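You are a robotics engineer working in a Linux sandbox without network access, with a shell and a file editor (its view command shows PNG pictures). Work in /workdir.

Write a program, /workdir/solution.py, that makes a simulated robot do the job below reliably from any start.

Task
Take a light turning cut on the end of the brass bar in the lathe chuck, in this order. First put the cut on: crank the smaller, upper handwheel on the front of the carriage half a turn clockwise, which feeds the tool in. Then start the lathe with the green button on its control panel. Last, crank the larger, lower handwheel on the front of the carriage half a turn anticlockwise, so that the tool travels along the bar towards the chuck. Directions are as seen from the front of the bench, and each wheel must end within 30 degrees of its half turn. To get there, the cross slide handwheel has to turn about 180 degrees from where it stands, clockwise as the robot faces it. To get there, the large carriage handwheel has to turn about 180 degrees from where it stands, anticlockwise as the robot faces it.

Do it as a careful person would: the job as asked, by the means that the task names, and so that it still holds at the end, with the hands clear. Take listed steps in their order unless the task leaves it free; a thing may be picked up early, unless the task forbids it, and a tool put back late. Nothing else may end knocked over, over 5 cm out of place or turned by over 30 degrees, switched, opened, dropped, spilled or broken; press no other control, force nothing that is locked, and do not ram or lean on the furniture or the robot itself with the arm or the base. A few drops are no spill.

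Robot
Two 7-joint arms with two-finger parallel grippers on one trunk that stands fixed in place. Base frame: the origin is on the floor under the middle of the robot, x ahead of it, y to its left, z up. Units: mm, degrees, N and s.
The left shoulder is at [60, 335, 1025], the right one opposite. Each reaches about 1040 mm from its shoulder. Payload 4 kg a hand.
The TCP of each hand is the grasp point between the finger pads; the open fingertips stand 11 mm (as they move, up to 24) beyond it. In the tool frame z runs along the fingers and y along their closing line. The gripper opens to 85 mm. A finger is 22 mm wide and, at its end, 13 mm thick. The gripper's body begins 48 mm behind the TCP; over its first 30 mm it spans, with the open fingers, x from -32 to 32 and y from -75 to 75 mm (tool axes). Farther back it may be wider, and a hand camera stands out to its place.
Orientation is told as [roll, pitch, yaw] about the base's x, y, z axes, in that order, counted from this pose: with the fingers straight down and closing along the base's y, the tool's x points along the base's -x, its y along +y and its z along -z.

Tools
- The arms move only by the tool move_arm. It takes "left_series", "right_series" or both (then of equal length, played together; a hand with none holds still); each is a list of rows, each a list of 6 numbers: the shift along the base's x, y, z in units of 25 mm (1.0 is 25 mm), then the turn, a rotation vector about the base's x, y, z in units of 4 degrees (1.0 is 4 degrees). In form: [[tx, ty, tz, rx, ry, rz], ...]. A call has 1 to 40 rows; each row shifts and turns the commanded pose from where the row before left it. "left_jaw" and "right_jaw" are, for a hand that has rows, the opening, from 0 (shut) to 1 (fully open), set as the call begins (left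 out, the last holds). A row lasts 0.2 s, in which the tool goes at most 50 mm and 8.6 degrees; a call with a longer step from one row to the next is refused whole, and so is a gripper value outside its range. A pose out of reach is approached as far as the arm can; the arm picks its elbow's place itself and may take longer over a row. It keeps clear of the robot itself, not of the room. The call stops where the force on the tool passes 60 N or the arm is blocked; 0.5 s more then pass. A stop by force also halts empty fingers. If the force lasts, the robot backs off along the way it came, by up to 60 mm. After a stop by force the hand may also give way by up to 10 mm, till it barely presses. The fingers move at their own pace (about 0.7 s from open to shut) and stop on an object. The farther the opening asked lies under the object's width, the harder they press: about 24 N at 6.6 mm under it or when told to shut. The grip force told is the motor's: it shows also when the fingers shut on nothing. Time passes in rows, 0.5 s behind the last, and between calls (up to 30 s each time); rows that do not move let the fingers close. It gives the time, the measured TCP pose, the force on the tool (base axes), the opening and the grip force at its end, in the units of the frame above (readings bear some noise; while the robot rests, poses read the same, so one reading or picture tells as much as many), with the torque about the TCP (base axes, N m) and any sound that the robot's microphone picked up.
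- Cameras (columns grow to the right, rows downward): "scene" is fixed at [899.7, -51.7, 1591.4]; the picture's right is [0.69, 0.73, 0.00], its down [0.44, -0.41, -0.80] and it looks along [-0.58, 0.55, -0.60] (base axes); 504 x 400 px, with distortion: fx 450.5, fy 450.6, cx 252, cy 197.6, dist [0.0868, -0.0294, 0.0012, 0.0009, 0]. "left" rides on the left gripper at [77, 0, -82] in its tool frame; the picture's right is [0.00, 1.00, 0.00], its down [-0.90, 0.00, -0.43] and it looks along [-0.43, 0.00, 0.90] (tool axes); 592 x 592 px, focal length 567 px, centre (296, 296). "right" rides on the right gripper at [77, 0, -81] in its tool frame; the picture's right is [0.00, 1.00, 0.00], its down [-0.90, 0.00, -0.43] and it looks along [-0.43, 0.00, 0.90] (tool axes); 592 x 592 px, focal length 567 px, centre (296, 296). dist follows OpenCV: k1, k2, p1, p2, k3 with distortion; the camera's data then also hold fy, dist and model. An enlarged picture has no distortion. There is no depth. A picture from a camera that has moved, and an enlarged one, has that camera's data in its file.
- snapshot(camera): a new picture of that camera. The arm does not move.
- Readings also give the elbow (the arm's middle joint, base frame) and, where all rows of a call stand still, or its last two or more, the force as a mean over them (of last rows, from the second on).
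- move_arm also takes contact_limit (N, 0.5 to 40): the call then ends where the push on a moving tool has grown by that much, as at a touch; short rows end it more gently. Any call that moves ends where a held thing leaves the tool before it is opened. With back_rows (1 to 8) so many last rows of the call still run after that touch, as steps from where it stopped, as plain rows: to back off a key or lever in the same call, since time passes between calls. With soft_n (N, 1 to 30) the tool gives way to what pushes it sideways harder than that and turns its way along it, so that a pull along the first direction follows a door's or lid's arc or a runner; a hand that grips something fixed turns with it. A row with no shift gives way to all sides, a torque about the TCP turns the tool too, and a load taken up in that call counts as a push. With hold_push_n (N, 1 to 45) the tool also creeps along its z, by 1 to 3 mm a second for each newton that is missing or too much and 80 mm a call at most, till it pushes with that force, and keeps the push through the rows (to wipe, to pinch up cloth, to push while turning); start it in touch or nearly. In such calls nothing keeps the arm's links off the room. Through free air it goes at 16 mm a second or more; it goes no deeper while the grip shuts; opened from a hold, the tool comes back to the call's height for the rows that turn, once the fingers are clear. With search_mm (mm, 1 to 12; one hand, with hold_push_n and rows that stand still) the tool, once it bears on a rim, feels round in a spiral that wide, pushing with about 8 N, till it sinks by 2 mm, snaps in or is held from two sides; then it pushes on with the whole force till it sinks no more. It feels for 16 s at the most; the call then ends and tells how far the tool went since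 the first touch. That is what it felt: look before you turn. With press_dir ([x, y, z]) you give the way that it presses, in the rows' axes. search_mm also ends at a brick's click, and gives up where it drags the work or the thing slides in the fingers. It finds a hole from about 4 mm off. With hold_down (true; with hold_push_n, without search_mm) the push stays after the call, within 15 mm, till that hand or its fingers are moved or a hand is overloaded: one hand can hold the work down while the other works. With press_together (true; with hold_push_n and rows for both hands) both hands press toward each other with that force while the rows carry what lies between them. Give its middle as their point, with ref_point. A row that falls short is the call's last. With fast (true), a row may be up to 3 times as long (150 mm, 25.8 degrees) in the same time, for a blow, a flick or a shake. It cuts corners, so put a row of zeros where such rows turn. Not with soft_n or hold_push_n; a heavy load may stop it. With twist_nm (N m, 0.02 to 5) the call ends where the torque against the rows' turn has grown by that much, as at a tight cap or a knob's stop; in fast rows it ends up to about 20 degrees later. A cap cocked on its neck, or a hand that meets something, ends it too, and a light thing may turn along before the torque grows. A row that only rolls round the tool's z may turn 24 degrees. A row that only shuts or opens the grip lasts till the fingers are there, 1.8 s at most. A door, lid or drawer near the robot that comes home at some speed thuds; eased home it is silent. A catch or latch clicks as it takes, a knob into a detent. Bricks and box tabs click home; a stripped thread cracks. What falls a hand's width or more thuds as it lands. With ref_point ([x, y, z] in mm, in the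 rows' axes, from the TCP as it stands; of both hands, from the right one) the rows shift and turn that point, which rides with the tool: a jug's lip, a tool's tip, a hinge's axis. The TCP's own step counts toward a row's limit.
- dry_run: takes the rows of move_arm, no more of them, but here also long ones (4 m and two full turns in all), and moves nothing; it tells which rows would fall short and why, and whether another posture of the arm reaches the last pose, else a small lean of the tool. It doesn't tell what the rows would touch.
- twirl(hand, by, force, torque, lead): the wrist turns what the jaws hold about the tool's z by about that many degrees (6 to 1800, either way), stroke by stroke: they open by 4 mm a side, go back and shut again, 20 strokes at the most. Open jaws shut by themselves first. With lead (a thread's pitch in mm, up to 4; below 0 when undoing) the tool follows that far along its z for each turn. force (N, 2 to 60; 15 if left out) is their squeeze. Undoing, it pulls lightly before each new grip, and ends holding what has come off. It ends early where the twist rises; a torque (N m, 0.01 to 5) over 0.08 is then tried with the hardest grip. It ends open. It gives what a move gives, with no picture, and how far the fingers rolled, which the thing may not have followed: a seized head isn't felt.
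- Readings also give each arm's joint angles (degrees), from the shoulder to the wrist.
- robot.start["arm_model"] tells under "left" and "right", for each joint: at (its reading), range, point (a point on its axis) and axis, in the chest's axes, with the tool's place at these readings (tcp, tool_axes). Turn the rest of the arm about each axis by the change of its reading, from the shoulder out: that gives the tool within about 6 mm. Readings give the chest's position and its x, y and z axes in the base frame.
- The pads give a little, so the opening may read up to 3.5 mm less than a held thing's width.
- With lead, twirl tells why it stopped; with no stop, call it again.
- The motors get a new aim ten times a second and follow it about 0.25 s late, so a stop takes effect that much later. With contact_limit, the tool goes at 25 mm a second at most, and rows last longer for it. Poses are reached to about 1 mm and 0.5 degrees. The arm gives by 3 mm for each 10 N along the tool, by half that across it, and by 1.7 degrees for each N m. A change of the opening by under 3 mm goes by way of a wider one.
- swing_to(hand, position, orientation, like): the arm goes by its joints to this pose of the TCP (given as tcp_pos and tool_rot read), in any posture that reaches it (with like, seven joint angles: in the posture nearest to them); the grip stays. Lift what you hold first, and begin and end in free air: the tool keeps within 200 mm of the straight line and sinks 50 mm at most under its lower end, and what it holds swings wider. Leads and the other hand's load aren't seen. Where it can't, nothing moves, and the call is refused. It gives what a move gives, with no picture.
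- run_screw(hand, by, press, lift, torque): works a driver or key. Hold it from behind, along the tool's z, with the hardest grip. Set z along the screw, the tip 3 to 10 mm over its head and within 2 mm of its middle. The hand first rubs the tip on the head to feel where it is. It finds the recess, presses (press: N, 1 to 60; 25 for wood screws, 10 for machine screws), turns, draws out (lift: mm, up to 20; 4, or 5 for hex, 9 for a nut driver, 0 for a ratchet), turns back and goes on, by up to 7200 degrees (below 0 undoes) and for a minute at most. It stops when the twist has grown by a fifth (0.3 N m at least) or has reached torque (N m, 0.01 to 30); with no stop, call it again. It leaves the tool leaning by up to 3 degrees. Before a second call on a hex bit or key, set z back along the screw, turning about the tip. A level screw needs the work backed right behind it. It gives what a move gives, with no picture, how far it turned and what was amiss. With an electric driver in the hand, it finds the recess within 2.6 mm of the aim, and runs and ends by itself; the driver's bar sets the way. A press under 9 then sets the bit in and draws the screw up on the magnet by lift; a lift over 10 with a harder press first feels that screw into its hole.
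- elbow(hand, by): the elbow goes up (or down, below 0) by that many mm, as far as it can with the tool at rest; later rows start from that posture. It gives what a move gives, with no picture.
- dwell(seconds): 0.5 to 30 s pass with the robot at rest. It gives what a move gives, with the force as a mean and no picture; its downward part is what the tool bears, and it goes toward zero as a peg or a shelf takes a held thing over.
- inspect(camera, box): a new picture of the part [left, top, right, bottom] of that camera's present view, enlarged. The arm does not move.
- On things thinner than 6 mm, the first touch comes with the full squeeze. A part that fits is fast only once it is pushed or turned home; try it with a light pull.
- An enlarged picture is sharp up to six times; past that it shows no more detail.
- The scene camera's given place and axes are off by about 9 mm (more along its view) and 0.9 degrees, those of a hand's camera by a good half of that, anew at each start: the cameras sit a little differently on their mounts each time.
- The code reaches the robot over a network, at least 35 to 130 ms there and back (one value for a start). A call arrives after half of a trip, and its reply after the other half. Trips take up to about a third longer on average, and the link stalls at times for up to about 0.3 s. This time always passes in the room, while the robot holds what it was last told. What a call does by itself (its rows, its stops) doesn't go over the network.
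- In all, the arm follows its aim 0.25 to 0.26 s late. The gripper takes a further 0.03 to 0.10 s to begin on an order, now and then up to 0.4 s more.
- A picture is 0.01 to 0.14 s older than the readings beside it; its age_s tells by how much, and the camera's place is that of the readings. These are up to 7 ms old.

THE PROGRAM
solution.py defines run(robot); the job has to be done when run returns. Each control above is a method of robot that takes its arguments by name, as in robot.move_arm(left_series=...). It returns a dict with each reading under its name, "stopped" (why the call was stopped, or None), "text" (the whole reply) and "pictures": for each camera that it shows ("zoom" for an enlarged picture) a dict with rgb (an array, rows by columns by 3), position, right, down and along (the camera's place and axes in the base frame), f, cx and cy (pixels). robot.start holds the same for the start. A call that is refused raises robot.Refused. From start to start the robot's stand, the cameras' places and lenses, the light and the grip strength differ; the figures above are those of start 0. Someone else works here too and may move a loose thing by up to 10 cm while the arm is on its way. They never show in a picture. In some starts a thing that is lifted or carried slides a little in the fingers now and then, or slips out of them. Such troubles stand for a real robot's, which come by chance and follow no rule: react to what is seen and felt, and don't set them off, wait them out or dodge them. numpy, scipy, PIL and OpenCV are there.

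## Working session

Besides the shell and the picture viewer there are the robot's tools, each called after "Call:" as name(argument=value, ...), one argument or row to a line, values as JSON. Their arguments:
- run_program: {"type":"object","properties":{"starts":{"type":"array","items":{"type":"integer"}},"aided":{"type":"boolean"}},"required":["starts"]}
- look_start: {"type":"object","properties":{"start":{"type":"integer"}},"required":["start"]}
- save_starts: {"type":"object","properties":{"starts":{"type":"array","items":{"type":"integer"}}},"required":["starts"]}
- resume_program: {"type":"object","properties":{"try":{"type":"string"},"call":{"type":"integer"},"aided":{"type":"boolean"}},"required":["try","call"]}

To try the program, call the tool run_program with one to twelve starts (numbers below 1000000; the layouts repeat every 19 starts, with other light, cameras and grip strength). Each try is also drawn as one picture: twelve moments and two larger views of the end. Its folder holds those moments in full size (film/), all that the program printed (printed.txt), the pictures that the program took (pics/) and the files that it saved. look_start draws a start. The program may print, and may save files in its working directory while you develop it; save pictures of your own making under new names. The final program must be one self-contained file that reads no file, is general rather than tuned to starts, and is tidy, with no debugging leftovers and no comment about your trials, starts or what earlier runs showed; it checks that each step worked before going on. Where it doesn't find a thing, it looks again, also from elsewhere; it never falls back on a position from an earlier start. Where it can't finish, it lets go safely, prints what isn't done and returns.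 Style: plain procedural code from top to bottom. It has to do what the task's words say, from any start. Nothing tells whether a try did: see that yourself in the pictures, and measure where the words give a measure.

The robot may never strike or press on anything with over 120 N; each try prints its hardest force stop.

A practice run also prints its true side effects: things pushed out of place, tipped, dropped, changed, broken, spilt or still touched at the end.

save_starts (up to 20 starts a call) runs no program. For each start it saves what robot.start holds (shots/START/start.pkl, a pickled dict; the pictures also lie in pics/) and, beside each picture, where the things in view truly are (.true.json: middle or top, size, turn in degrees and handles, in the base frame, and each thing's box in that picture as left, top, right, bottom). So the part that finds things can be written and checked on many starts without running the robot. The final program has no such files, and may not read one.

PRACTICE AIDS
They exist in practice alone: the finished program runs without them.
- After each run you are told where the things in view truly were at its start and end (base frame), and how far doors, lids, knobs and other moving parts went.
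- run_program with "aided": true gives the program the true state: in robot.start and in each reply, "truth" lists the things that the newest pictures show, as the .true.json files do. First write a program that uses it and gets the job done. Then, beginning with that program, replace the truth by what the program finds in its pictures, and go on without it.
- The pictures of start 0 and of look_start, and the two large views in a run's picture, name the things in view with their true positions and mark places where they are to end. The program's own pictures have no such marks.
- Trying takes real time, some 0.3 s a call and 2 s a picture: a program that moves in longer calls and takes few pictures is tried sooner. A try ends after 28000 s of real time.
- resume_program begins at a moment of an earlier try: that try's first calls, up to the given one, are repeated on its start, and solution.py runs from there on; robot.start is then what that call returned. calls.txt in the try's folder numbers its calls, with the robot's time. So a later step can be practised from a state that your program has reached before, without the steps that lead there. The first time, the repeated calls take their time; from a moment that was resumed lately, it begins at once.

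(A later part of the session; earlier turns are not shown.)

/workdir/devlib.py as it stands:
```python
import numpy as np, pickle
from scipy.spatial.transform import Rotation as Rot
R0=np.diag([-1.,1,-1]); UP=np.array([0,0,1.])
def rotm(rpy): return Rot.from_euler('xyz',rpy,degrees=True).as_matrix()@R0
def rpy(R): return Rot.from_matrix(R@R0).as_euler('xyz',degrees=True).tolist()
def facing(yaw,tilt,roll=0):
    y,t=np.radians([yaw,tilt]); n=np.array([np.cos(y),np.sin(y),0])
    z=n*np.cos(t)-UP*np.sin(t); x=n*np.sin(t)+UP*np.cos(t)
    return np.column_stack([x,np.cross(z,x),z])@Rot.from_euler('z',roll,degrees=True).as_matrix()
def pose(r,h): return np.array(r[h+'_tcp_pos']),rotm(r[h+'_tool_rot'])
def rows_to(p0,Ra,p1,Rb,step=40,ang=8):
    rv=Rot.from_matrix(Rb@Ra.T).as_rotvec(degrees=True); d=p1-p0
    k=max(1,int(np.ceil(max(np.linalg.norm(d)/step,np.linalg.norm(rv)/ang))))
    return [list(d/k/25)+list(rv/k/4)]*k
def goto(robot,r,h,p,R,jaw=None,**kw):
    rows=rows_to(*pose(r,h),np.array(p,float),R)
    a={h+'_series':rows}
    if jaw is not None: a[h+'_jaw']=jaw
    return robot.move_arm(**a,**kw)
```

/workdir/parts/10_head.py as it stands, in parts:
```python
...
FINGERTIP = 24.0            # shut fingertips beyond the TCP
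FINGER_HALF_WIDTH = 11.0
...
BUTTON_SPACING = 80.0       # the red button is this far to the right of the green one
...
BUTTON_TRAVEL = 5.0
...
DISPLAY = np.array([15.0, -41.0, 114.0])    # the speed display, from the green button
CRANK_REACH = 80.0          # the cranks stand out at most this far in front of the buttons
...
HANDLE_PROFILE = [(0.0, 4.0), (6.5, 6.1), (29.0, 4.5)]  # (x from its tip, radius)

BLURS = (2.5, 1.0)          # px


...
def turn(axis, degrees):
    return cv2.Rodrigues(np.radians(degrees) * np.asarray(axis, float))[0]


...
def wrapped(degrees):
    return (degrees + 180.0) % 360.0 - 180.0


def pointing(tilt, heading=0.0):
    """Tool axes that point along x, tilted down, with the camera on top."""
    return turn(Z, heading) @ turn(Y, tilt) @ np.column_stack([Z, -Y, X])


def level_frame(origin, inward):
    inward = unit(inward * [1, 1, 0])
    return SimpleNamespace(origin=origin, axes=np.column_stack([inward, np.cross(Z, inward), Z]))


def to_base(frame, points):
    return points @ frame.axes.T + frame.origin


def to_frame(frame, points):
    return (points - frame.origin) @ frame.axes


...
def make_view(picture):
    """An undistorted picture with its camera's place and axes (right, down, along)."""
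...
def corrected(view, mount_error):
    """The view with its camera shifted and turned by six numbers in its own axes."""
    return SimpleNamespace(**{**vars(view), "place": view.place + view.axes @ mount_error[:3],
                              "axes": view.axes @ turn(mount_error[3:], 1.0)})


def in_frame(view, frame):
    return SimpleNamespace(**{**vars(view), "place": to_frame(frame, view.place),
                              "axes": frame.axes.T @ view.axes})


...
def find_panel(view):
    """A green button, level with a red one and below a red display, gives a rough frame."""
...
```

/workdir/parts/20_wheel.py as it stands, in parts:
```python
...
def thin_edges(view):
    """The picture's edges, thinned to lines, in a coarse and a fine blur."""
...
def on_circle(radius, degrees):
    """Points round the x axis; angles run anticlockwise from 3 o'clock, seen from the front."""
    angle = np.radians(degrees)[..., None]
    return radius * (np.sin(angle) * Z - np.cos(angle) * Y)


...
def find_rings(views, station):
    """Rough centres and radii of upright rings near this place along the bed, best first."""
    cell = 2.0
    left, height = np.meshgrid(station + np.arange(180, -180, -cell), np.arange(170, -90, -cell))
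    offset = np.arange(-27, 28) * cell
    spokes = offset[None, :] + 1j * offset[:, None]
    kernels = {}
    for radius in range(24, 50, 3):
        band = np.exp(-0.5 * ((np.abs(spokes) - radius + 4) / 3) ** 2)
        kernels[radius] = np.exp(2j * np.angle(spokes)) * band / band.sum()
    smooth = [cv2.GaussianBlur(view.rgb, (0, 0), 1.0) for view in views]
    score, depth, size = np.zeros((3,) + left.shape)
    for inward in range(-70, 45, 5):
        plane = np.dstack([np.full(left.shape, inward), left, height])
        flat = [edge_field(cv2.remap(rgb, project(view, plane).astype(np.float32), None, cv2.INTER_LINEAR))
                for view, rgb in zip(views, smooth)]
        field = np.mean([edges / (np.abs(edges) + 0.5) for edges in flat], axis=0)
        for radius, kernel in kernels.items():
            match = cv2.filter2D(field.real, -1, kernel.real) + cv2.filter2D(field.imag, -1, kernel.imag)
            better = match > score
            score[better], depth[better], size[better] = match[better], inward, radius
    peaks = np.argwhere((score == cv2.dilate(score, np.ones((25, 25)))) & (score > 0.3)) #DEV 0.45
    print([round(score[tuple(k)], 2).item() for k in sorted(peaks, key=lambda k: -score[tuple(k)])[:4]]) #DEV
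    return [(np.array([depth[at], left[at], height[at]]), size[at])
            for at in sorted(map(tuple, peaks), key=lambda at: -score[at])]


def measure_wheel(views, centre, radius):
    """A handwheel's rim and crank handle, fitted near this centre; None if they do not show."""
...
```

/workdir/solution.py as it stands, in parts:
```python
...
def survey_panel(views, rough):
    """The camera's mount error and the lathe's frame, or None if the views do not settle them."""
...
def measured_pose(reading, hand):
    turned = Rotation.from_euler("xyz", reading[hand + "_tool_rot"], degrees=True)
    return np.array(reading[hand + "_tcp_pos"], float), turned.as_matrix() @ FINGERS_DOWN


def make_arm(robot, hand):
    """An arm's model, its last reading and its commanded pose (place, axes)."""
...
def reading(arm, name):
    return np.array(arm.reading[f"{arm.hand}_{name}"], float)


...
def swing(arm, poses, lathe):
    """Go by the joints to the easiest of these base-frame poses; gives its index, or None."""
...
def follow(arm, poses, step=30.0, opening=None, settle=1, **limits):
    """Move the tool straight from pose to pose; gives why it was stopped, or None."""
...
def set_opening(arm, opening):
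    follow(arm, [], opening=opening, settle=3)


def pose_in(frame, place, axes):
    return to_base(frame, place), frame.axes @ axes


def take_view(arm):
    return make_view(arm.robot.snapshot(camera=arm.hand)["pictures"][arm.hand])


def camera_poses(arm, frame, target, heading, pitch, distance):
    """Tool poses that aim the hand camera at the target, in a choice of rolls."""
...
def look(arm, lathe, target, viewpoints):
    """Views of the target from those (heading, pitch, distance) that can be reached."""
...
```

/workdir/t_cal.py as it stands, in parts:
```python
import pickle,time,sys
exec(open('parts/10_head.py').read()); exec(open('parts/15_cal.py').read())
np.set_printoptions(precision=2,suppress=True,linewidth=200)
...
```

```bash
cd /workdir && cat parts/30_arm.py; cat ex3.py; cat ex4.py
```

```text
# ---------------------------------------------------------------- moving an arm

def measured_pose(reading, hand):
    turned = Rotation.from_euler("xyz", reading[hand + "_tool_rot"], degrees=True)
    return np.array(reading[hand + "_tcp_pos"], float), turned.as_matrix() @ FINGERS_DOWN


def make_arm(robot, hand):
    """An arm's model, its last reading and its commanded pose (place, axes)."""
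    start = robot.start
    place, axes = measured_pose(start, hand)
    camera = make_view(start["pictures"][hand])
    return SimpleNamespace(
        robot=robot, hand=hand, reading=start, place=place, axes=axes, home=place,
        model={key: np.array(value) for key, value in start["arm_model"][hand].items()},
        chest=SimpleNamespace(origin=np.array(start["chest position"]),
                              axes=np.array(start["chest axes"]).T),
        camera_place=axes.T @ (camera.place - place), camera_axes=axes.T @ camera.axes,
        mount_error=np.zeros(6))


def reading(arm, name):
    return np.array(arm.reading[f"{arm.hand}_{name}"], float)


def forward(arm, joints):
    """The TCP, the tool's axes and the joints' places and directions at these joint angles."""
    model = arm.model
    rotation, shift, places, directions = arm.chest.axes, arm.chest.origin, [], []
    for axis, point, angle in zip(model["axis"], model["point"], joints - model["at"]):
        places.append(rotation @ point + shift)
        directions.append(rotation @ axis)
        rotation = rotation @ turn(axis, angle)
        shift = places[-1] - rotation @ point
    return (rotation @ model["tcp"] + shift, rotation @ model["tool_axes"].T,
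            np.array(places), np.array(directions))


def postures_for(arm, place, axes):
    """Joint angles that about reach the pose with the elbow up, each with its awkwardness."""
    _, upright_tool, upright, directions = forward(arm, np.zeros(7))
    shoulder = upright[1]
    upper, fore = np.linalg.norm(upright[[3, 5]] - upright[[1, 3]], axis=1)
    wrist = place - np.linalg.norm(arm.model["tcp"] - arm.model["point"][5]) * axes[:, 2]
    span = np.linalg.norm(wrist - shoulder)
    if not upper - fore < span < upper + fore:
        return []
    line = (wrist - shoulder) / span
    along = (upper ** 2 - fore ** 2 + span ** 2) / (2 * span)
    rise = unit(Z - line[2] * line) * np.sqrt(upper ** 2 - along ** 2)
    sense = np.sign(directions @ (Y + Z))
    low, high = arm.model["range"].T
    postures = []
    for swivel in range(-45, 46, 15):
        elbow = shoulder + along * line + turn(line, swivel) @ rise
        out, on = unit(elbow - shoulder), unit(wrist - elbow)
        hinge = unit(np.cross(out, on))
        upper_axes = np.column_stack([np.cross(hinge, out), hinge, out])
        fore_axes = np.column_stack([np.cross(hinge, on), hinge, on])
        bend = np.degrees(np.arccos(out @ on))
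        for first, last in product(ball_joint(upper_axes), ball_joint(fore_axes.T @ axes @ upright_tool.T)):
            joints = sense * np.concatenate([first, [bend], last])
            room = np.minimum(joints - low, high - joints) / [20, 20, 20, 4, 30, 10, 30]
            if room.min() > 0.5:
                postures.append((joints, np.exp(-room).sum() + (swivel / 120) ** 2 + (joints[2] / 250) ** 2))
    return postures


def ball_joint(rotation):
    """Both sets of turns about z, y and z that make up the rotation."""
    first = np.degrees(np.arctan2(rotation[1, 2], rotation[0, 2]))
    second = np.degrees(np.arccos(np.clip(rotation[2, 2], -1, 1)))
    third = np.degrees(np.arctan2(rotation[2, 1], -rotation[2, 0]))
    return np.array([first, second, third]), wrapped(np.array([first + 180, -second, third + 180]))


def swing_is_clear(arm, joints, lathe):
    """Whether the arm keeps off the lathe and the bench on its way to these joint angles."""
    corners = np.array([[0, 55, 20], [0, -55, 20], [0, 75, -60], [0, -75, -60],
                        [100, 45, -82], [100, -45, -82]])
    for angles in np.linspace(reading(arm, "joint angles"), joints, 25)[1:]:
        tcp, tool, places, _ = forward(arm, angles)
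        points = np.vstack([corners @ tool.T + tcp, places[3:] - 50 * Z])
        if lathe is None:
            if points[:, 2].min() < arm.home[2] - 70:
                return False
            continue
        inward, left, height = to_frame(lathe, points).T
        front = np.where(left > -2 * BUTTON_SPACING, -50, -CRANK_REACH - 15)
        if height.min() < 0 or ((inward > front) & (height < HEADSTOCK_TOP + 40)).any():
            return False
    return True


def swing(arm, poses, lathe):
    """Go by the joints to the easiest of these base-frame poses; gives its index, or None."""
    now = reading(arm, "joint angles")
    options = [(awkwardness + np.linalg.norm(joints - now) / 400, index, joints)
               for index, pose in enumerate(poses) for joints, awkwardness in postures_for(arm, *pose)]
    for _, index, joints in sorted(options, key=lambda option: option[0]):
        if not swing_is_clear(arm, joints, lathe):
            continue
        place, axes = poses[index]
        angles = Rotation.from_matrix(axes @ FINGERS_DOWN).as_euler("xyz", degrees=True)
        try:
            arm.reading = arm.robot.swing_to(hand=arm.hand, position=place.tolist(),
                                             orientation=angles.tolist(), like=joints.tolist())
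        except arm.robot.Refused as e:
            print("REFUSED", e) #DEV
            continue
        print("swing", round(arm.reading["clock"]), index, joints.round(), reading(arm, "joint angles").round(), round(_, 2)) #DEV
        if arm.reading["stopped"]:
            arm.place, arm.axes = measured_pose(arm.reading, arm.hand)
            raise RuntimeError("the arm was stopped on its way: " + arm.reading["stopped"])
        arm.place, arm.axes = place, axes
        return index
    return None


def follow(arm, poses, step=30.0, opening=None, settle=1, **limits):
    """Move the tool straight from pose to pose; gives why it was stopped, or None."""
    rows = []
    for place, axes in poses:
        shift, spin = place - arm.place, rotation_vector(axes @ arm.axes.T)
        count = int(max(np.linalg.norm(shift) / step, np.linalg.norm(spin) / 7)) + 1
        rows += [(np.append(shift / 25, spin / 4) / count).tolist()] * count
        arm.place, arm.axes = place, axes
    rows += [STILL] * settle
    if opening is not None:
        limits[arm.hand + "_jaw"] = opening / FULL_OPENING
    for first in range(0, len(rows), 40):
        arm.reading = arm.robot.move_arm(**{arm.hand + "_series": rows[first:first + 40]}, **limits)
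        if arm.reading["stopped"]:
            arm.place, arm.axes = measured_pose(arm.reading, arm.hand)
            return arm.reading["stopped"]
    return None


def set_opening(arm, opening):
    follow(arm, [], opening=opening, settle=3)


def pose_in(frame, place, axes):
    return to_base(frame, place), frame.axes @ axes


def take_view(arm):
    return make_view(arm.robot.snapshot(camera=arm.hand)["pictures"][arm.hand])


def camera_poses(arm, frame, target, heading, pitch, distance):
    """Tool poses that aim the hand camera at the target, in a choice of rolls."""
    upright = turn(Z, heading) @ turn(Y, pitch) @ np.column_stack([-Y, -Z, X])
    poses = []
    for roll in range(0, 360, 45):
        camera = upright @ turn(Z, roll)
        tool = camera @ arm.camera_axes.T
        poses.append(pose_in(frame, target - distance * camera[:, 2] - tool @ arm.camera_place, tool))
    return poses


def look(arm, lathe, target, viewpoints):
    """Views of the target from those (heading, pitch, distance) that can be reached."""
    views = []
    for viewpoint in viewpoints:
        if swing(arm, camera_poses(arm, lathe, target, *viewpoint), lathe) is not None:
            follow(arm, [], settle=2)
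            views.append(take_view(arm))
        else: print("UNREACHABLE", viewpoint) #DEV
    return views

import pickle,time
def run(robot):
    np.set_printoptions(precision=1,suppress=True,linewidth=200)
    T={t['name']:t for t in robot.start['truth']}
    g=T['green start button']
    true=level_frame(np.array(g['handles'][0]),np.array(g['axis']))
    b=find_panel(make_view(robot.start['pictures']['scene']))
    lathe=b.frame if b else true
    arm,idle=make_arm(robot,'left'),make_arm(robot,'right')
    follow(idle,[(np.array([300,-420,idle.place[2]]),idle.axes)])
    P=look(arm,lathe,np.array([10,-40,50.]),[(0,30,370)])
    lathe=find_panel(P[0]).frame
    P+=look(arm,lathe,np.array([10,-40,50.]),[(-25,20,290),(0,42,290),(28,20,290),(5,15,250)])
    e,lathe=survey_panel(P,lathe)
    print('ERR',to_frame(true,lathe.origin),'yaw %.2f'%rotation_vector(true.axes.T@lathe.axes)[2])
    W=look(arm,lathe,np.array([-25,-345,30.]),[(0,25,340),(-28,25,260),(-10,45,260),(15,45,260),(28,22,260),(0,15,240)])
    pickle.dump(dict(P=[vars(v) for v in P],W=[vars(v) for v in W],T=T),open('data.pkl','wb'))
def run(robot):
    np.set_printoptions(precision=1,suppress=True,linewidth=200)
    T={t['name']:t for t in robot.start['truth']}
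    g=T['green start button']
    lathe=level_frame(np.array(g['handles'][0]),np.array(g['axis']))
    arm,idle=make_arm(robot,'left'),make_arm(robot,'right')
    follow(idle,[(np.array([300,-420,idle.place[2]]),idle.axes)])
    sc=make_view(robot.start['pictures']['scene'])
    p=np.array([-140,-340,80.])
    d=unit(to_frame(lathe,sc.place)-p); roll=np.degrees(np.arctan2(d[2],-d[1]))
    swing(arm,[pose_in(lathe,p,pointing(0))],lathe)
    for r in (-roll,90-roll):
        follow(arm,[pose_in(lathe,p,turn(X,r)@pointing(0))],opening=13)
        c=project(sc,arm.place-80*arm.axes[:,2])
        z=robot.inspect(camera='scene',box=[int(c[0]-95),int(c[1]-85),int(c[0]+75),int(c[1]+85)])
        v=make_view(z['pictures']['zoom']); im=v.rgb.copy()
        print(v.f,im.shape)
        for q,col in (([0,0,0],(255,0,0)),([77,0,-82],(0,255,0)),([0,0,-48],(255,255,0)),([0,0,-100],(255,255,0)),([0,0,24],(0,255,255)),([0,60,-63],(255,0,255)),([0,-60,-63],(255,0,255))):
            cv2.circle(im,tuple(project(v,arm.place+arm.axes@q).astype(int).tolist()),3,col,-1)
        cv2.imwrite('hand%d.png'%(r>0),im[...,::-1])
```

View /workdir/runs/009_start2/hand0.png

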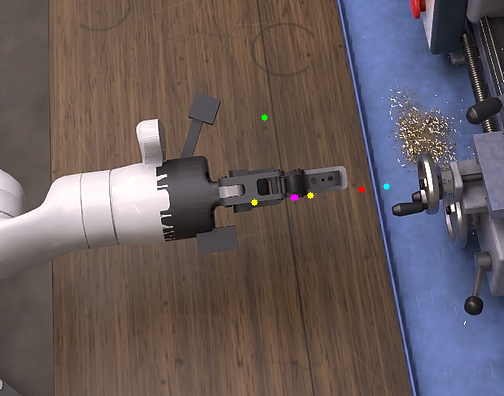

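View /workdir/runs/009_start2/hand1.png

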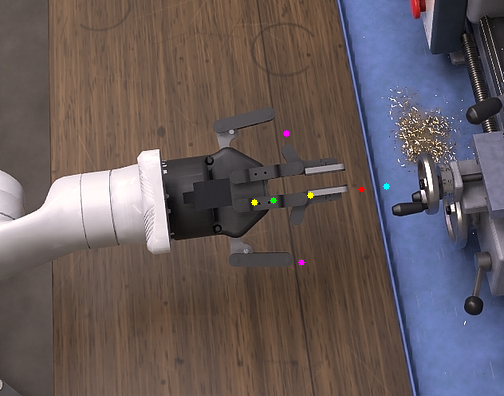

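```bash
cd /workdir && cat t_w.py; cat mk.sh; cat dl.py; ls runs/009_start2 runs/009_start2/film | head -40; cat runs/009_start2/calls.txt; cat shots/1/pics/000_scene.true.json | head -c 2500
```

```text
from dl import *
np.set_printoptions(precision=2)
for f in sorted(glob.glob('runs/00[78]*/data.pkl')):
    W,tr=load(f)
    if len(W)<3: continue
    for v in W: v.edges=thin_edges(v)
    t=time.time(); C=find_rings(W[:2],-345); print(f,'%.1fs'%(time.time()-t),C[:2])
    for k,(c,r) in zip('lc',sorted(C[:2],key=lambda c:c[0][2])):
        t=time.time(); w=measure_wheel(W,c,r); print('   ERR',k,w.centre-tr[k],'%.1fs'%(time.time()-t))
(cat devlib.py; sed -n '2,/^if __name__/p' kin.py | grep -v '^if __name__'; cat $1) > solution.py
import pickle,time,sys,os,glob
for _f in sorted(glob.glob('parts/[12]*.py')): exec(open(_f).read())
np.set_printoptions(precision=1,suppress=True,linewidth=200)
def load(f):
    D=pickle.load(open(f,'rb')); P=[SimpleNamespace(**v) for v in D['P']]
    c=f+'.cal'
    if not os.path.exists(c): pickle.dump(survey_panel(P,find_panel(P[0]).frame),open(c,'wb'))
    e,l=pickle.load(open(c,'rb'))
    W=[in_frame(corrected(SimpleNamespace(**v),e),l) for v in D['W']]
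    T=D['T']; tr={k:to_frame(l,np.array(T[n]['pivot'])) for k,n in(('c','cross slide handwheel'),('l','large carriage handwheel'))}
    return W,tr
runs/009_start2:
calls.txt
film
film.png
hand0.png
hand1.png
pics
printed.txt
solution.py

runs/009_start2/film:
00_0s.png
01_0s.png
02_23s.png
03_23s.png
04_23s.png
05_23s.png
06_29s.png
07_29s.png
08_29s.png
09_29s.png
10_29s.png
11_29s.png
1 3.2 s move_arm
2 23.2 s swing_to
3 25.8 s move_arm
4 25.8 s inspect
5 29.2 s move_arm
6 29.3 s inspect
{"time_s": 0.0, "things": [{"name": "cross slide handwheel", "centre": [832.0, -104.0, 998.0], "handles": [[813.0, -126.0, 998.0]], "moves": "turns", "axis": [1.0, 0.0, 0.0], "pivot": [852.0, -102.0, 998.0], "now": 0.0, "shut_open": [0.0, 360.0], "box": [326, 245, 362, 278]}, {"name": "green start button", "centre": [874.0, 248.0, 932.0], "handles": [[867.0, 248.0, 932.0]], "moves": "slides", "axis": [1.0, 0.0, 0.0], "now": -0.0, "shut_open": [0.0, 5.0], "box": [351, 133, 359, 141]}, {"name": "large carriage handwheel", "centre": [866.0, -89.0, 920.0], "handles": [[844.0, -89.0, 952.0]], "moves": "turns", "axis": [1.0, 0.0, 0.0], "pivot": [886.0, -89.0, 918.0], "now": 90.0, "shut_open": [0.0, 360.0], "box": [336, 261, 370, 294]}, {"name": "stepped brass bar", "centre": [1010.0, 23.0, 1052.0], "size": [8.0, 9.0, 80.0], "yaw": 0.0, "tilt": 90, "foot_top_z": [1047.0, 1057.0], "box": [446, 188, 455, 213]}]}
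```

```bash
cd /workdir && sed -i 's/(score > 0.3)) #DEV 0.45/(score > 0.45))/' parts/20_wheel.py && python - <<'E'
import re
p='parts/10_head.py'
s=open(p).read()
s=s.replace('''BLURS = (2.5, 1.0)          # px
''','''CARRIAGE_FEED = 18.0        # to the left, for each anticlockwise turn of the large wheel

# Where to look: places along the bed, and (heading, pitch, distance) of the hand camera.
STATIONS = (-345.0, -195.0, -495.0, -645.0)
PANEL_VIEWS = [[(-25, 20, 290), (0, 42, 290), (28, 20, 290), (5, 15, 250)],
               [(-12, 32, 270), (18, 35, 270), (-35, 28, 310)]]
WIDE_VIEWS = [(0, 25, 340), (-28, 25, 300)]
WHEEL_VIEWS = [[(-28, 25, 270), (0, 38, 280), (28, 22, 270)],
               [(0, 15, 250), (-15, 32, 310), (18, 32, 310)]]
BLURS = (2.5, 1.0)          # px

# Cranking.
HALF_TURN = 180.0
GOOD_ENOUGH = 10.0          # degrees off the half turn
STROKE = 45.0               # the handles do not revolve, so the grip is renewed this often
LOOSE, TIGHT = 26.0, 5.0    # openings round a handle
''')
open(p,'w').write(s)
E
cat > parts/40_job.py <<'E'
# ---------------------------------------------------------------- finding the lathe

def spot_panel(robot, arms):
    """A rough frame of the lathe, from the first pictures or else from a look around."""
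    for camera in ("scene", "left", "right"):
        panel = find_panel(make_view(robot.start["pictures"][camera]))
        if panel is not None:
            yield panel.frame
    room = level_frame(np.zeros(3), X)
    for (arm, side), heading in product(zip(arms, (1, -1)), (10, 50, 85, -25)):
        eye = arm.chest.origin + [400, side * 300, 300]
        if swing(arm, camera_poses(arm, room, eye, side * heading, 38, 0), None) is not None:
            panel = find_panel(take_view(arm))
            if panel is not None:
                yield panel.frame


def make_way(arm, side):
    """Put the idle hand out to its own side, clear of the working arm."""
    if follow(arm, [(np.array([300.0, side * 420.0, arm.place[2]]), arm.axes)]):
        raise RuntimeError("the idle arm could not make way")


def measure_lathe(arm, rough):
    """The lathe's exact frame, or None; this also calibrates the hand camera."""
    target = np.array([10.0, -BUTTON_SPACING / 2, 50.0])
    for viewpoint in [(0, 30, 370), (-20, 35, 420), (20, 35, 420)]:
        views = look(arm, rough, target, [viewpoint])
        panel = find_panel(views[0]) if views else None
        if panel is not None:
            break
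    else:
        return None
    for viewpoints in PANEL_VIEWS:
        views += look(arm, panel.frame, target, viewpoints)
        survey = survey_panel(views, panel.frame)
        if survey is not None:
            arm.mount_error, lathe = survey
            return lathe
    return None


def find_lathe(robot, arms):
    """The arm that is to work and the lathe's frame."""
    for rough in spot_panel(robot, arms):
        side = 1 if to_frame(arms[0].chest, rough.origin)[1] > 0 else -1
        arm, idle = arms[::side]
        make_way(idle, -side)
        lathe = measure_lathe(arm, rough)
        if lathe is not None:
            return arm, lathe
    raise RuntimeError("the lathe's control panel was not found")


def carriage_views(arm, lathe, station, viewpoints):
    views = [in_frame(corrected(view, arm.mount_error), lathe)
             for view in look(arm, lathe, np.array([-25.0, station, 30.0]), viewpoints)]
    for view in views:
        view.edges = thin_edges(view)
    return views


def find_carriage(arm, lathe):
    """The place along the bed where the two handwheels are."""
    for station in STATIONS:
        views = carriage_views(arm, lathe, station, WIDE_VIEWS)
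        rings = find_rings(views, station)[:2] if views else []
        if len(rings) == 2 and abs(rings[0][0][1] - rings[1][0][1]) < 80:
            return (rings[0][0][1] + rings[1][0][1]) / 2
    raise RuntimeError("the carriage was not found")


def measure_wheels(arm, lathe, station):
    """The smaller, upper handwheel and the larger, lower one, as they stand now."""
    views = []
    for viewpoints in WHEEL_VIEWS:
        views += carriage_views(arm, lathe, station, viewpoints)
        rings = find_rings(views, station)[:2] if len(views) > 1 else []
        wheels = [measure_wheel(views, *ring) for ring in sorted(rings, key=lambda ring: -ring[0][2])]
        if len(wheels) == 2 and all(wheels) and wheels[0].radius < wheels[1].radius:
            return {"upper": wheels[0], "lower": wheels[1]}
    raise RuntimeError("the handwheels could not be measured")


# ---------------------------------------------------------------- cranking

def grasp_pose(lathe, wheel, feed, angle, middle, back=0.0):
    """The tool pose that holds the handle at this angle, in a stroke about the middle angle.

    The hand tilts down and rides high at the bottom of the circle, to clear the chip tray,
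    and is level and rides low at its top. At the sides it rolls along with the handle.
    """
    sine, cosine = np.sin(np.radians(middle)), np.cos(np.radians(middle))
    axes = turn(-X, (angle - middle) * abs(cosine)) @ pointing(11.5 * (1 - sine))
    throw = np.linalg.norm((wheel.tip - wheel.centre)[1:])
    hub = np.array([wheel.tip[0] + HANDLE_PROFILE[1][0], wheel.centre[1], wheel.centre[2]])
    handle = hub + on_circle(throw, np.array(angle)) + feed * (angle - wheel.angle) / 360 * Y
    return pose_in(lathe, handle - 2.5 * sine * Z - (11 + back) * axes[:, 2], axes)


def stand_off(lathe, pose):
    """The poses that lead from this one straight out in front of the cranks, and up."""
    place = to_frame(lathe, pose[0])
    out = np.array([min(place[0], -CRANK_REACH - 40), place[1], place[2]])
    high = np.array([out[0] - 10, out[1], max(out[2], 70.0)])
    return [(to_base(lathe, out), pose[1]), pose_in(lathe, high, pointing(20))]


def let_go(arm, lathe):
    """Open the fingers a little and draw the hand out to the front."""
    set_opening(arm, LOOSE)
    drawn_back = (arm.place - 40 * arm.axes[:, 2], arm.axes)
    if follow(arm, [drawn_back] + stand_off(lathe, drawn_back)):
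        raise RuntimeError("the hand could not be drawn clear")


def crank(arm, lathe, wheel, feed, degrees):
    """Turn a wheel by its handle, anticlockwise by that many degrees, until anything feels wrong."""
    ends = wheel.angle + np.linspace(0, degrees, int(abs(degrees) / (STROKE + 5)) + 2)
    ready = grasp_pose(lathe, wheel, feed, ends[0], ends[:2].mean(), back=40)
    out, high = stand_off(lathe, ready)
    if swing(arm, [high], lathe) is None or follow(arm, [out, ready], opening=LOOSE):
        raise RuntimeError("a crank handle could not be reached")
    for begin, end in zip(ends, ends[1:]):
        arc = [grasp_pose(lathe, wheel, feed, angle, (begin + end) / 2) for angle in np.linspace(begin, end, 12)]
        if follow(arm, arc[:1], step=4, opening=LOOSE, contact_limit=8):
            print("touch", arm.reading["stopped"]) #DEV
            break
        report(arm, lathe, "at") #DEV
        set_opening(arm, TIGHT)
        report(arm, lathe, "shut") #DEV
        if not holds_handle(arm) or follow(arm, arc[1:], contact_limit=25) or not holds_handle(arm):
            print("lost", arm.reading["stopped"]) #DEV
            break
        report(arm, lathe, "end %.0f" % end) #DEV
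        set_opening(arm, LOOSE)
    let_go(arm, lathe)


def report(arm, lathe, what): #DEV
    p, a = measured_pose(arm.reading, arm.hand) #DEV
    print(what, "t%.0f" % arm.reading["clock"], to_frame(lathe, p), "off", (p - arm.place) @ lathe.axes, "F", reading(arm, "ft_force") @ lathe.axes, "M", (reading(arm, "moment") @ lathe.axes * 100).round(), "w", reading(arm, "gripper_width"), reading(arm, "gripper_force"), reading(arm, "joint angles").round().astype(int)) #DEV


def holds_handle(arm):
    return abs(reading(arm, "gripper_width") - 2 * HANDLE_PROFILE[1][1]) < 4.5


def still_to_turn(wheel, first, degrees):
    """What is left of a turn by that many degrees from where the wheel first stood."""
    return degrees / 2 - wrapped(wheel.angle - first.angle - degrees / 2)


def half_turn(arm, lathe, station, wheels, name, degrees, feed):
    """Crank a wheel until the pictures show its half turn; gives both wheels as last measured."""
    first, left = wheels[name], degrees
    for _ in range(5):
        crank(arm, lathe, wheels[name], feed, left)
        wheels = measure_wheels(arm, lathe, station)
        left = still_to_turn(wheels[name], first, degrees)
        print(f"The {name} wheel has turned {abs(degrees - left):.0f} degrees.")
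        if abs(left) < GOOD_ENOUGH:
            return wheels
    raise RuntimeError(f"the {name} wheel is still {abs(left):.0f} degrees off its half turn")


# ---------------------------------------------------------------- starting the lathe

def press_poses(lathe, inward):
    """Tool poses that put the leading edge of the shut fingertips this far into the green button."""
    poses = []
    for tilt, heading, roll in [(20, 0, 0), (30, 0, 0), (30, 0, 180), (40, 0, 180), (50, 0, 180)]:
        upright = pointing(tilt, heading)
        edge = upright @ [FINGER_HALF_WIDTH, 0, FINGERTIP]
        poses.append(pose_in(lathe, inward * X - edge, upright @ turn(Z, roll)))
    return poses


def press_start(arm, lathe):
    """Press the green button home with the shut fingers."""
    clear = press_poses(lathe, -65)
    way = swing(arm, clear, lathe)
    if way is None or follow(arm, [press_poses(lathe, -10)[way]], opening=0, settle=2):
        raise RuntimeError("the green button could not be reached")
    report(arm, lathe, "before") #DEV
    follow(arm, [press_poses(lathe, BUTTON_TRAVEL + 8)[way]], step=1.5, contact_limit=14)
    report(arm, lathe, "pressed") #DEV
    print(arm.reading["text"]) #DEV
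    follow(arm, [clear[way]])
    print(arm.reading["text"]) #DEV


def run(robot):
    np.set_printoptions(precision=1, suppress=True, linewidth=200) #DEV
    arms = [make_arm(robot, "left"), make_arm(robot, "right")]
    arm, lathe = find_lathe(robot, arms)
    station = find_carriage(arm, lathe)
    wheels = measure_wheels(arm, lathe, station)
    wheels = half_turn(arm, lathe, station, wheels, "upper", -HALF_TURN, 0.0)
    look(arm, lathe, DISPLAY, [(0, 20, 260)])
    press_start(arm, lathe)
    look(arm, lathe, DISPLAY, [(0, 20, 260)])
    wheels = half_turn(arm, lathe, station, wheels, "lower", HALF_TURN, CARRIAGE_FEED)
E
cat > build.sh <<'E'
python - "$@" <<'P'
import glob,sys,re
s="\n\n".join(open(f).read().strip("\n")+"\n" for f in sorted(glob.glob('/workdir/parts/*.py')))
if len(sys.argv)>1 and sys.argv[1]=='final':
    s=s.replace("except arm.robot.Refused as e:","except arm.robot.Refused:")
    s="".join(l for l in s.splitlines(True) if '#DEV' not in l)
    s=re.sub(r"\n{4,}","\n\n\n",s)
open('/workdir/solution.py','w').write(s)
compile(s,'s','exec')
P
E
sh build.sh; wc solution.py
```

```text
  726  4076 33947 solution.py
```

Call:
run_program(
  starts=[1],
)

```text
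start 1: the program ran to its end; ended at 358 s after 243 calls; force stops 0; side effects: none; picture: runs/010_start1/film.png
truly, at the start (base frame, mm): cross slide handwheel middle [832.0, -104.0, 998.0], turned to 0.0 degrees (shut 0.0, open 360.0); green start button middle [874.0, 248.0, 932.0], slid to -0.0 (shut 0.0, open 5.0); large carriage handwheel middle [866.0, -89.0, 920.0], turned to 90.0 degrees (shut 0.0, open 360.0); stepped brass bar middle [1010.0, 23.0, 1052.0], turned 0.0 degrees
truly, at the end (base frame, mm): cross slide handwheel middle [832.0, -91.0, 998.0], turned to 177.8 degrees (shut 0.0, open 360.0); green start button middle [874.0, 248.0, 932.0], slid to -0.0 (shut 0.0, open 5.0); large carriage handwheel middle [866.0, -79.0, 916.0], turned to -81.5 degrees (shut 0.0, open 360.0); stepped brass bar middle [1010.0, 23.0, 1052.0], turned 0.0 degrees; feed lever middle [869.0, -167.0, 930.0], turned to 0.1 degrees (shut 0.0, open 50.0); tool post lever middle [924.0, -70.0, 1101.0], turned to 0.0 degrees (shut 0.0, open 90.0); top slide middle [948.0, -89.0, 1038.0], slid to 0.0 (shut -8.0, open 30.0); small top slide handwheel middle [947.0, -200.0, 1033.0], turned to -0.0 degrees (shut 0.0, open 360.0); cross slide middle [961.0, -96.0, 1004.0], slid to 1.0 (shut -20.0, open 12.0); swarf-covered tool holder middle [961.0, -27.0, 1073.0], turned -90.0 degrees; lathe carriage middle [989.0, -107.0, 967.0], slid to -4.5 (shut -24.0, open 130.0); chuck jaw middle [991.0, 25.0, 1041.0], slid to 0.0 (shut -1.0, open 9.0); tailstock quill middle [1010.0, -276.0, 1052.0], slid to 0.0 (shut 0.0, open 36.0); chuck jaw middle [1010.0, 25.0, 1075.0], slid to 0.0 (shut -1.0, open 9.0); direction switch middle [872.0, 165.0, 985.0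], turned to 45.0 degrees (shut -45.0, open 45.0); chuck jaw middle [1030.0, 25.0, 1041.0], slid to 0.0 (shut -1.0, open 9.0)
truly, parts that move: cross slide handwheel turns from 0 (shut) to 360 (open) degrees: 0 at the start, 0 to 178.4 on the way, 177.8 at the end; green start button slides from 0 (shut) to 5 (open) mm: -0 at the start, -0 to 4.3 on the way, -0 at the end; large carriage handwheel turns from 0 (shut) to 360 (open) degrees: 90 at the start, -81.5 to 90.1 on the way, -81.5 at the end; speed dial turns from -120 (shut) to 120 (open) degrees: 40 at the start, 40 to 40 on the way, 40 at the end; direction switch turns from -45 (shut) to 45 (open) degrees: 45 at the start, 45 to 45 on the way, 45 at the end; red stop button slides from 0 (shut) to 5 (open) mm: -0 at the start, -0 to -0 on the way, -0 at the end; red isolator switch turns from 0 (shut) to 90 (open) degrees: 90 at the start, 90 to 90 on the way, 90 at the end; belt door turns from 0 (shut) to 88 (open) degrees: 0 at the start, 0 to 0 on the way, 0 at the end
ff [-1.1 -0.6 -0.1] F [-0.5  0.1  0.7] M [-0.  1.  2.] w 26.0 0.1 [-126  -68 -144   65 -100  -17   55]
shut t330 [ -51.  -319.   -40.2] off [-1.3 -0.   0.6] F [-1.1 -0.4 -0.2] M [ 3. -1. 15.] w 12.8 25.1 [-126  -68 -144   65 -100  -17   55]
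end -90 t333 [ -50.8 -322.3  -41.1] off [-1.1  5.   1. ] F [-5.9  6.1  0.6] M [-8.  1. 16.] w 12.6 25.1 [-126  -68 -144   65 -102  -17   54]
REFUSED it found no way there; nothing moved
REFUSED it found no way there; nothing moved
REFUSED it found no way there; nothing moved
REFUSED it found no way there; nothing moved
REFUSED it found no way there; nothing moved
REFUSED it found no way there; nothing moved
REFUSED it found no way there; nothing moved
REFUSED it found no way there; nothing moved
REFUSED it found no way there; nothing moved
REFUSED it found no way there; nothing moved
REFUSED it found no way there; nothing moved
REFUSED it found no way there; nothing moved
REFUSED it found no way there; nothing moved
REFUSED it found no way there; nothing moved
REFUSED it found no way there; nothing moved
REFUSED it found no way there; nothing moved
REFUSED it found no way there; nothing moved
REFUSED it found no way there; nothing moved
REFUSED it found no way there; nothing moved
swing 345 6 [-108.  -47. -138.   87. -105.  -20.  -18.] [-109.  -48. -135.   87. -107.  -16.  -16.] 0.88
REFUSED it found no way there; nothing moved
REFUSED it found no way there; nothing moved
REFUSED it found no way there; nothing moved
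REFUSED it found no way there; nothing moved
REFUSED it found no way there; nothing moved
REFUSED it found no way there; nothing moved
REFUSED it found no way there; nothing moved
REFUSED it found no way there; nothing moved
REFUSED it found no way there; nothing moved
REFUSED it found no way there; nothing moved
swing 350 0 [ -98.  -58. -125.   86. -101.  -20.   45.] [-100.  -58. -123.   86.  -99.  -17.   43.] 0.78
REFUSED it found no way there; nothing moved
REFUSED it found no way there; nothing moved
REFUSED it found no way there; nothing moved
REFUSED it found no way there; nothing moved
REFUSED it found no way there; nothing moved
REFUSED it found no way there; nothing moved
swing 357 3 [-112.  -58. -128.   48.   -4.   50.   71.] [-114.  -57. -127.   48.   -6.   49.   74.] 0.93
[0.61, 0.61]
wheel [ -36.2 -341.    66.3] 29.9 tip [-39.6  23.9  -0.3] angle -179.2 scores 0.59 0.62
wheel [  -1.7 -327.8  -14.4] 40.0 tip [-44.7   5.2 -33.7] angle -98.7 scores 0.56 0.75
The lower wheel has turned 171 degrees.
```

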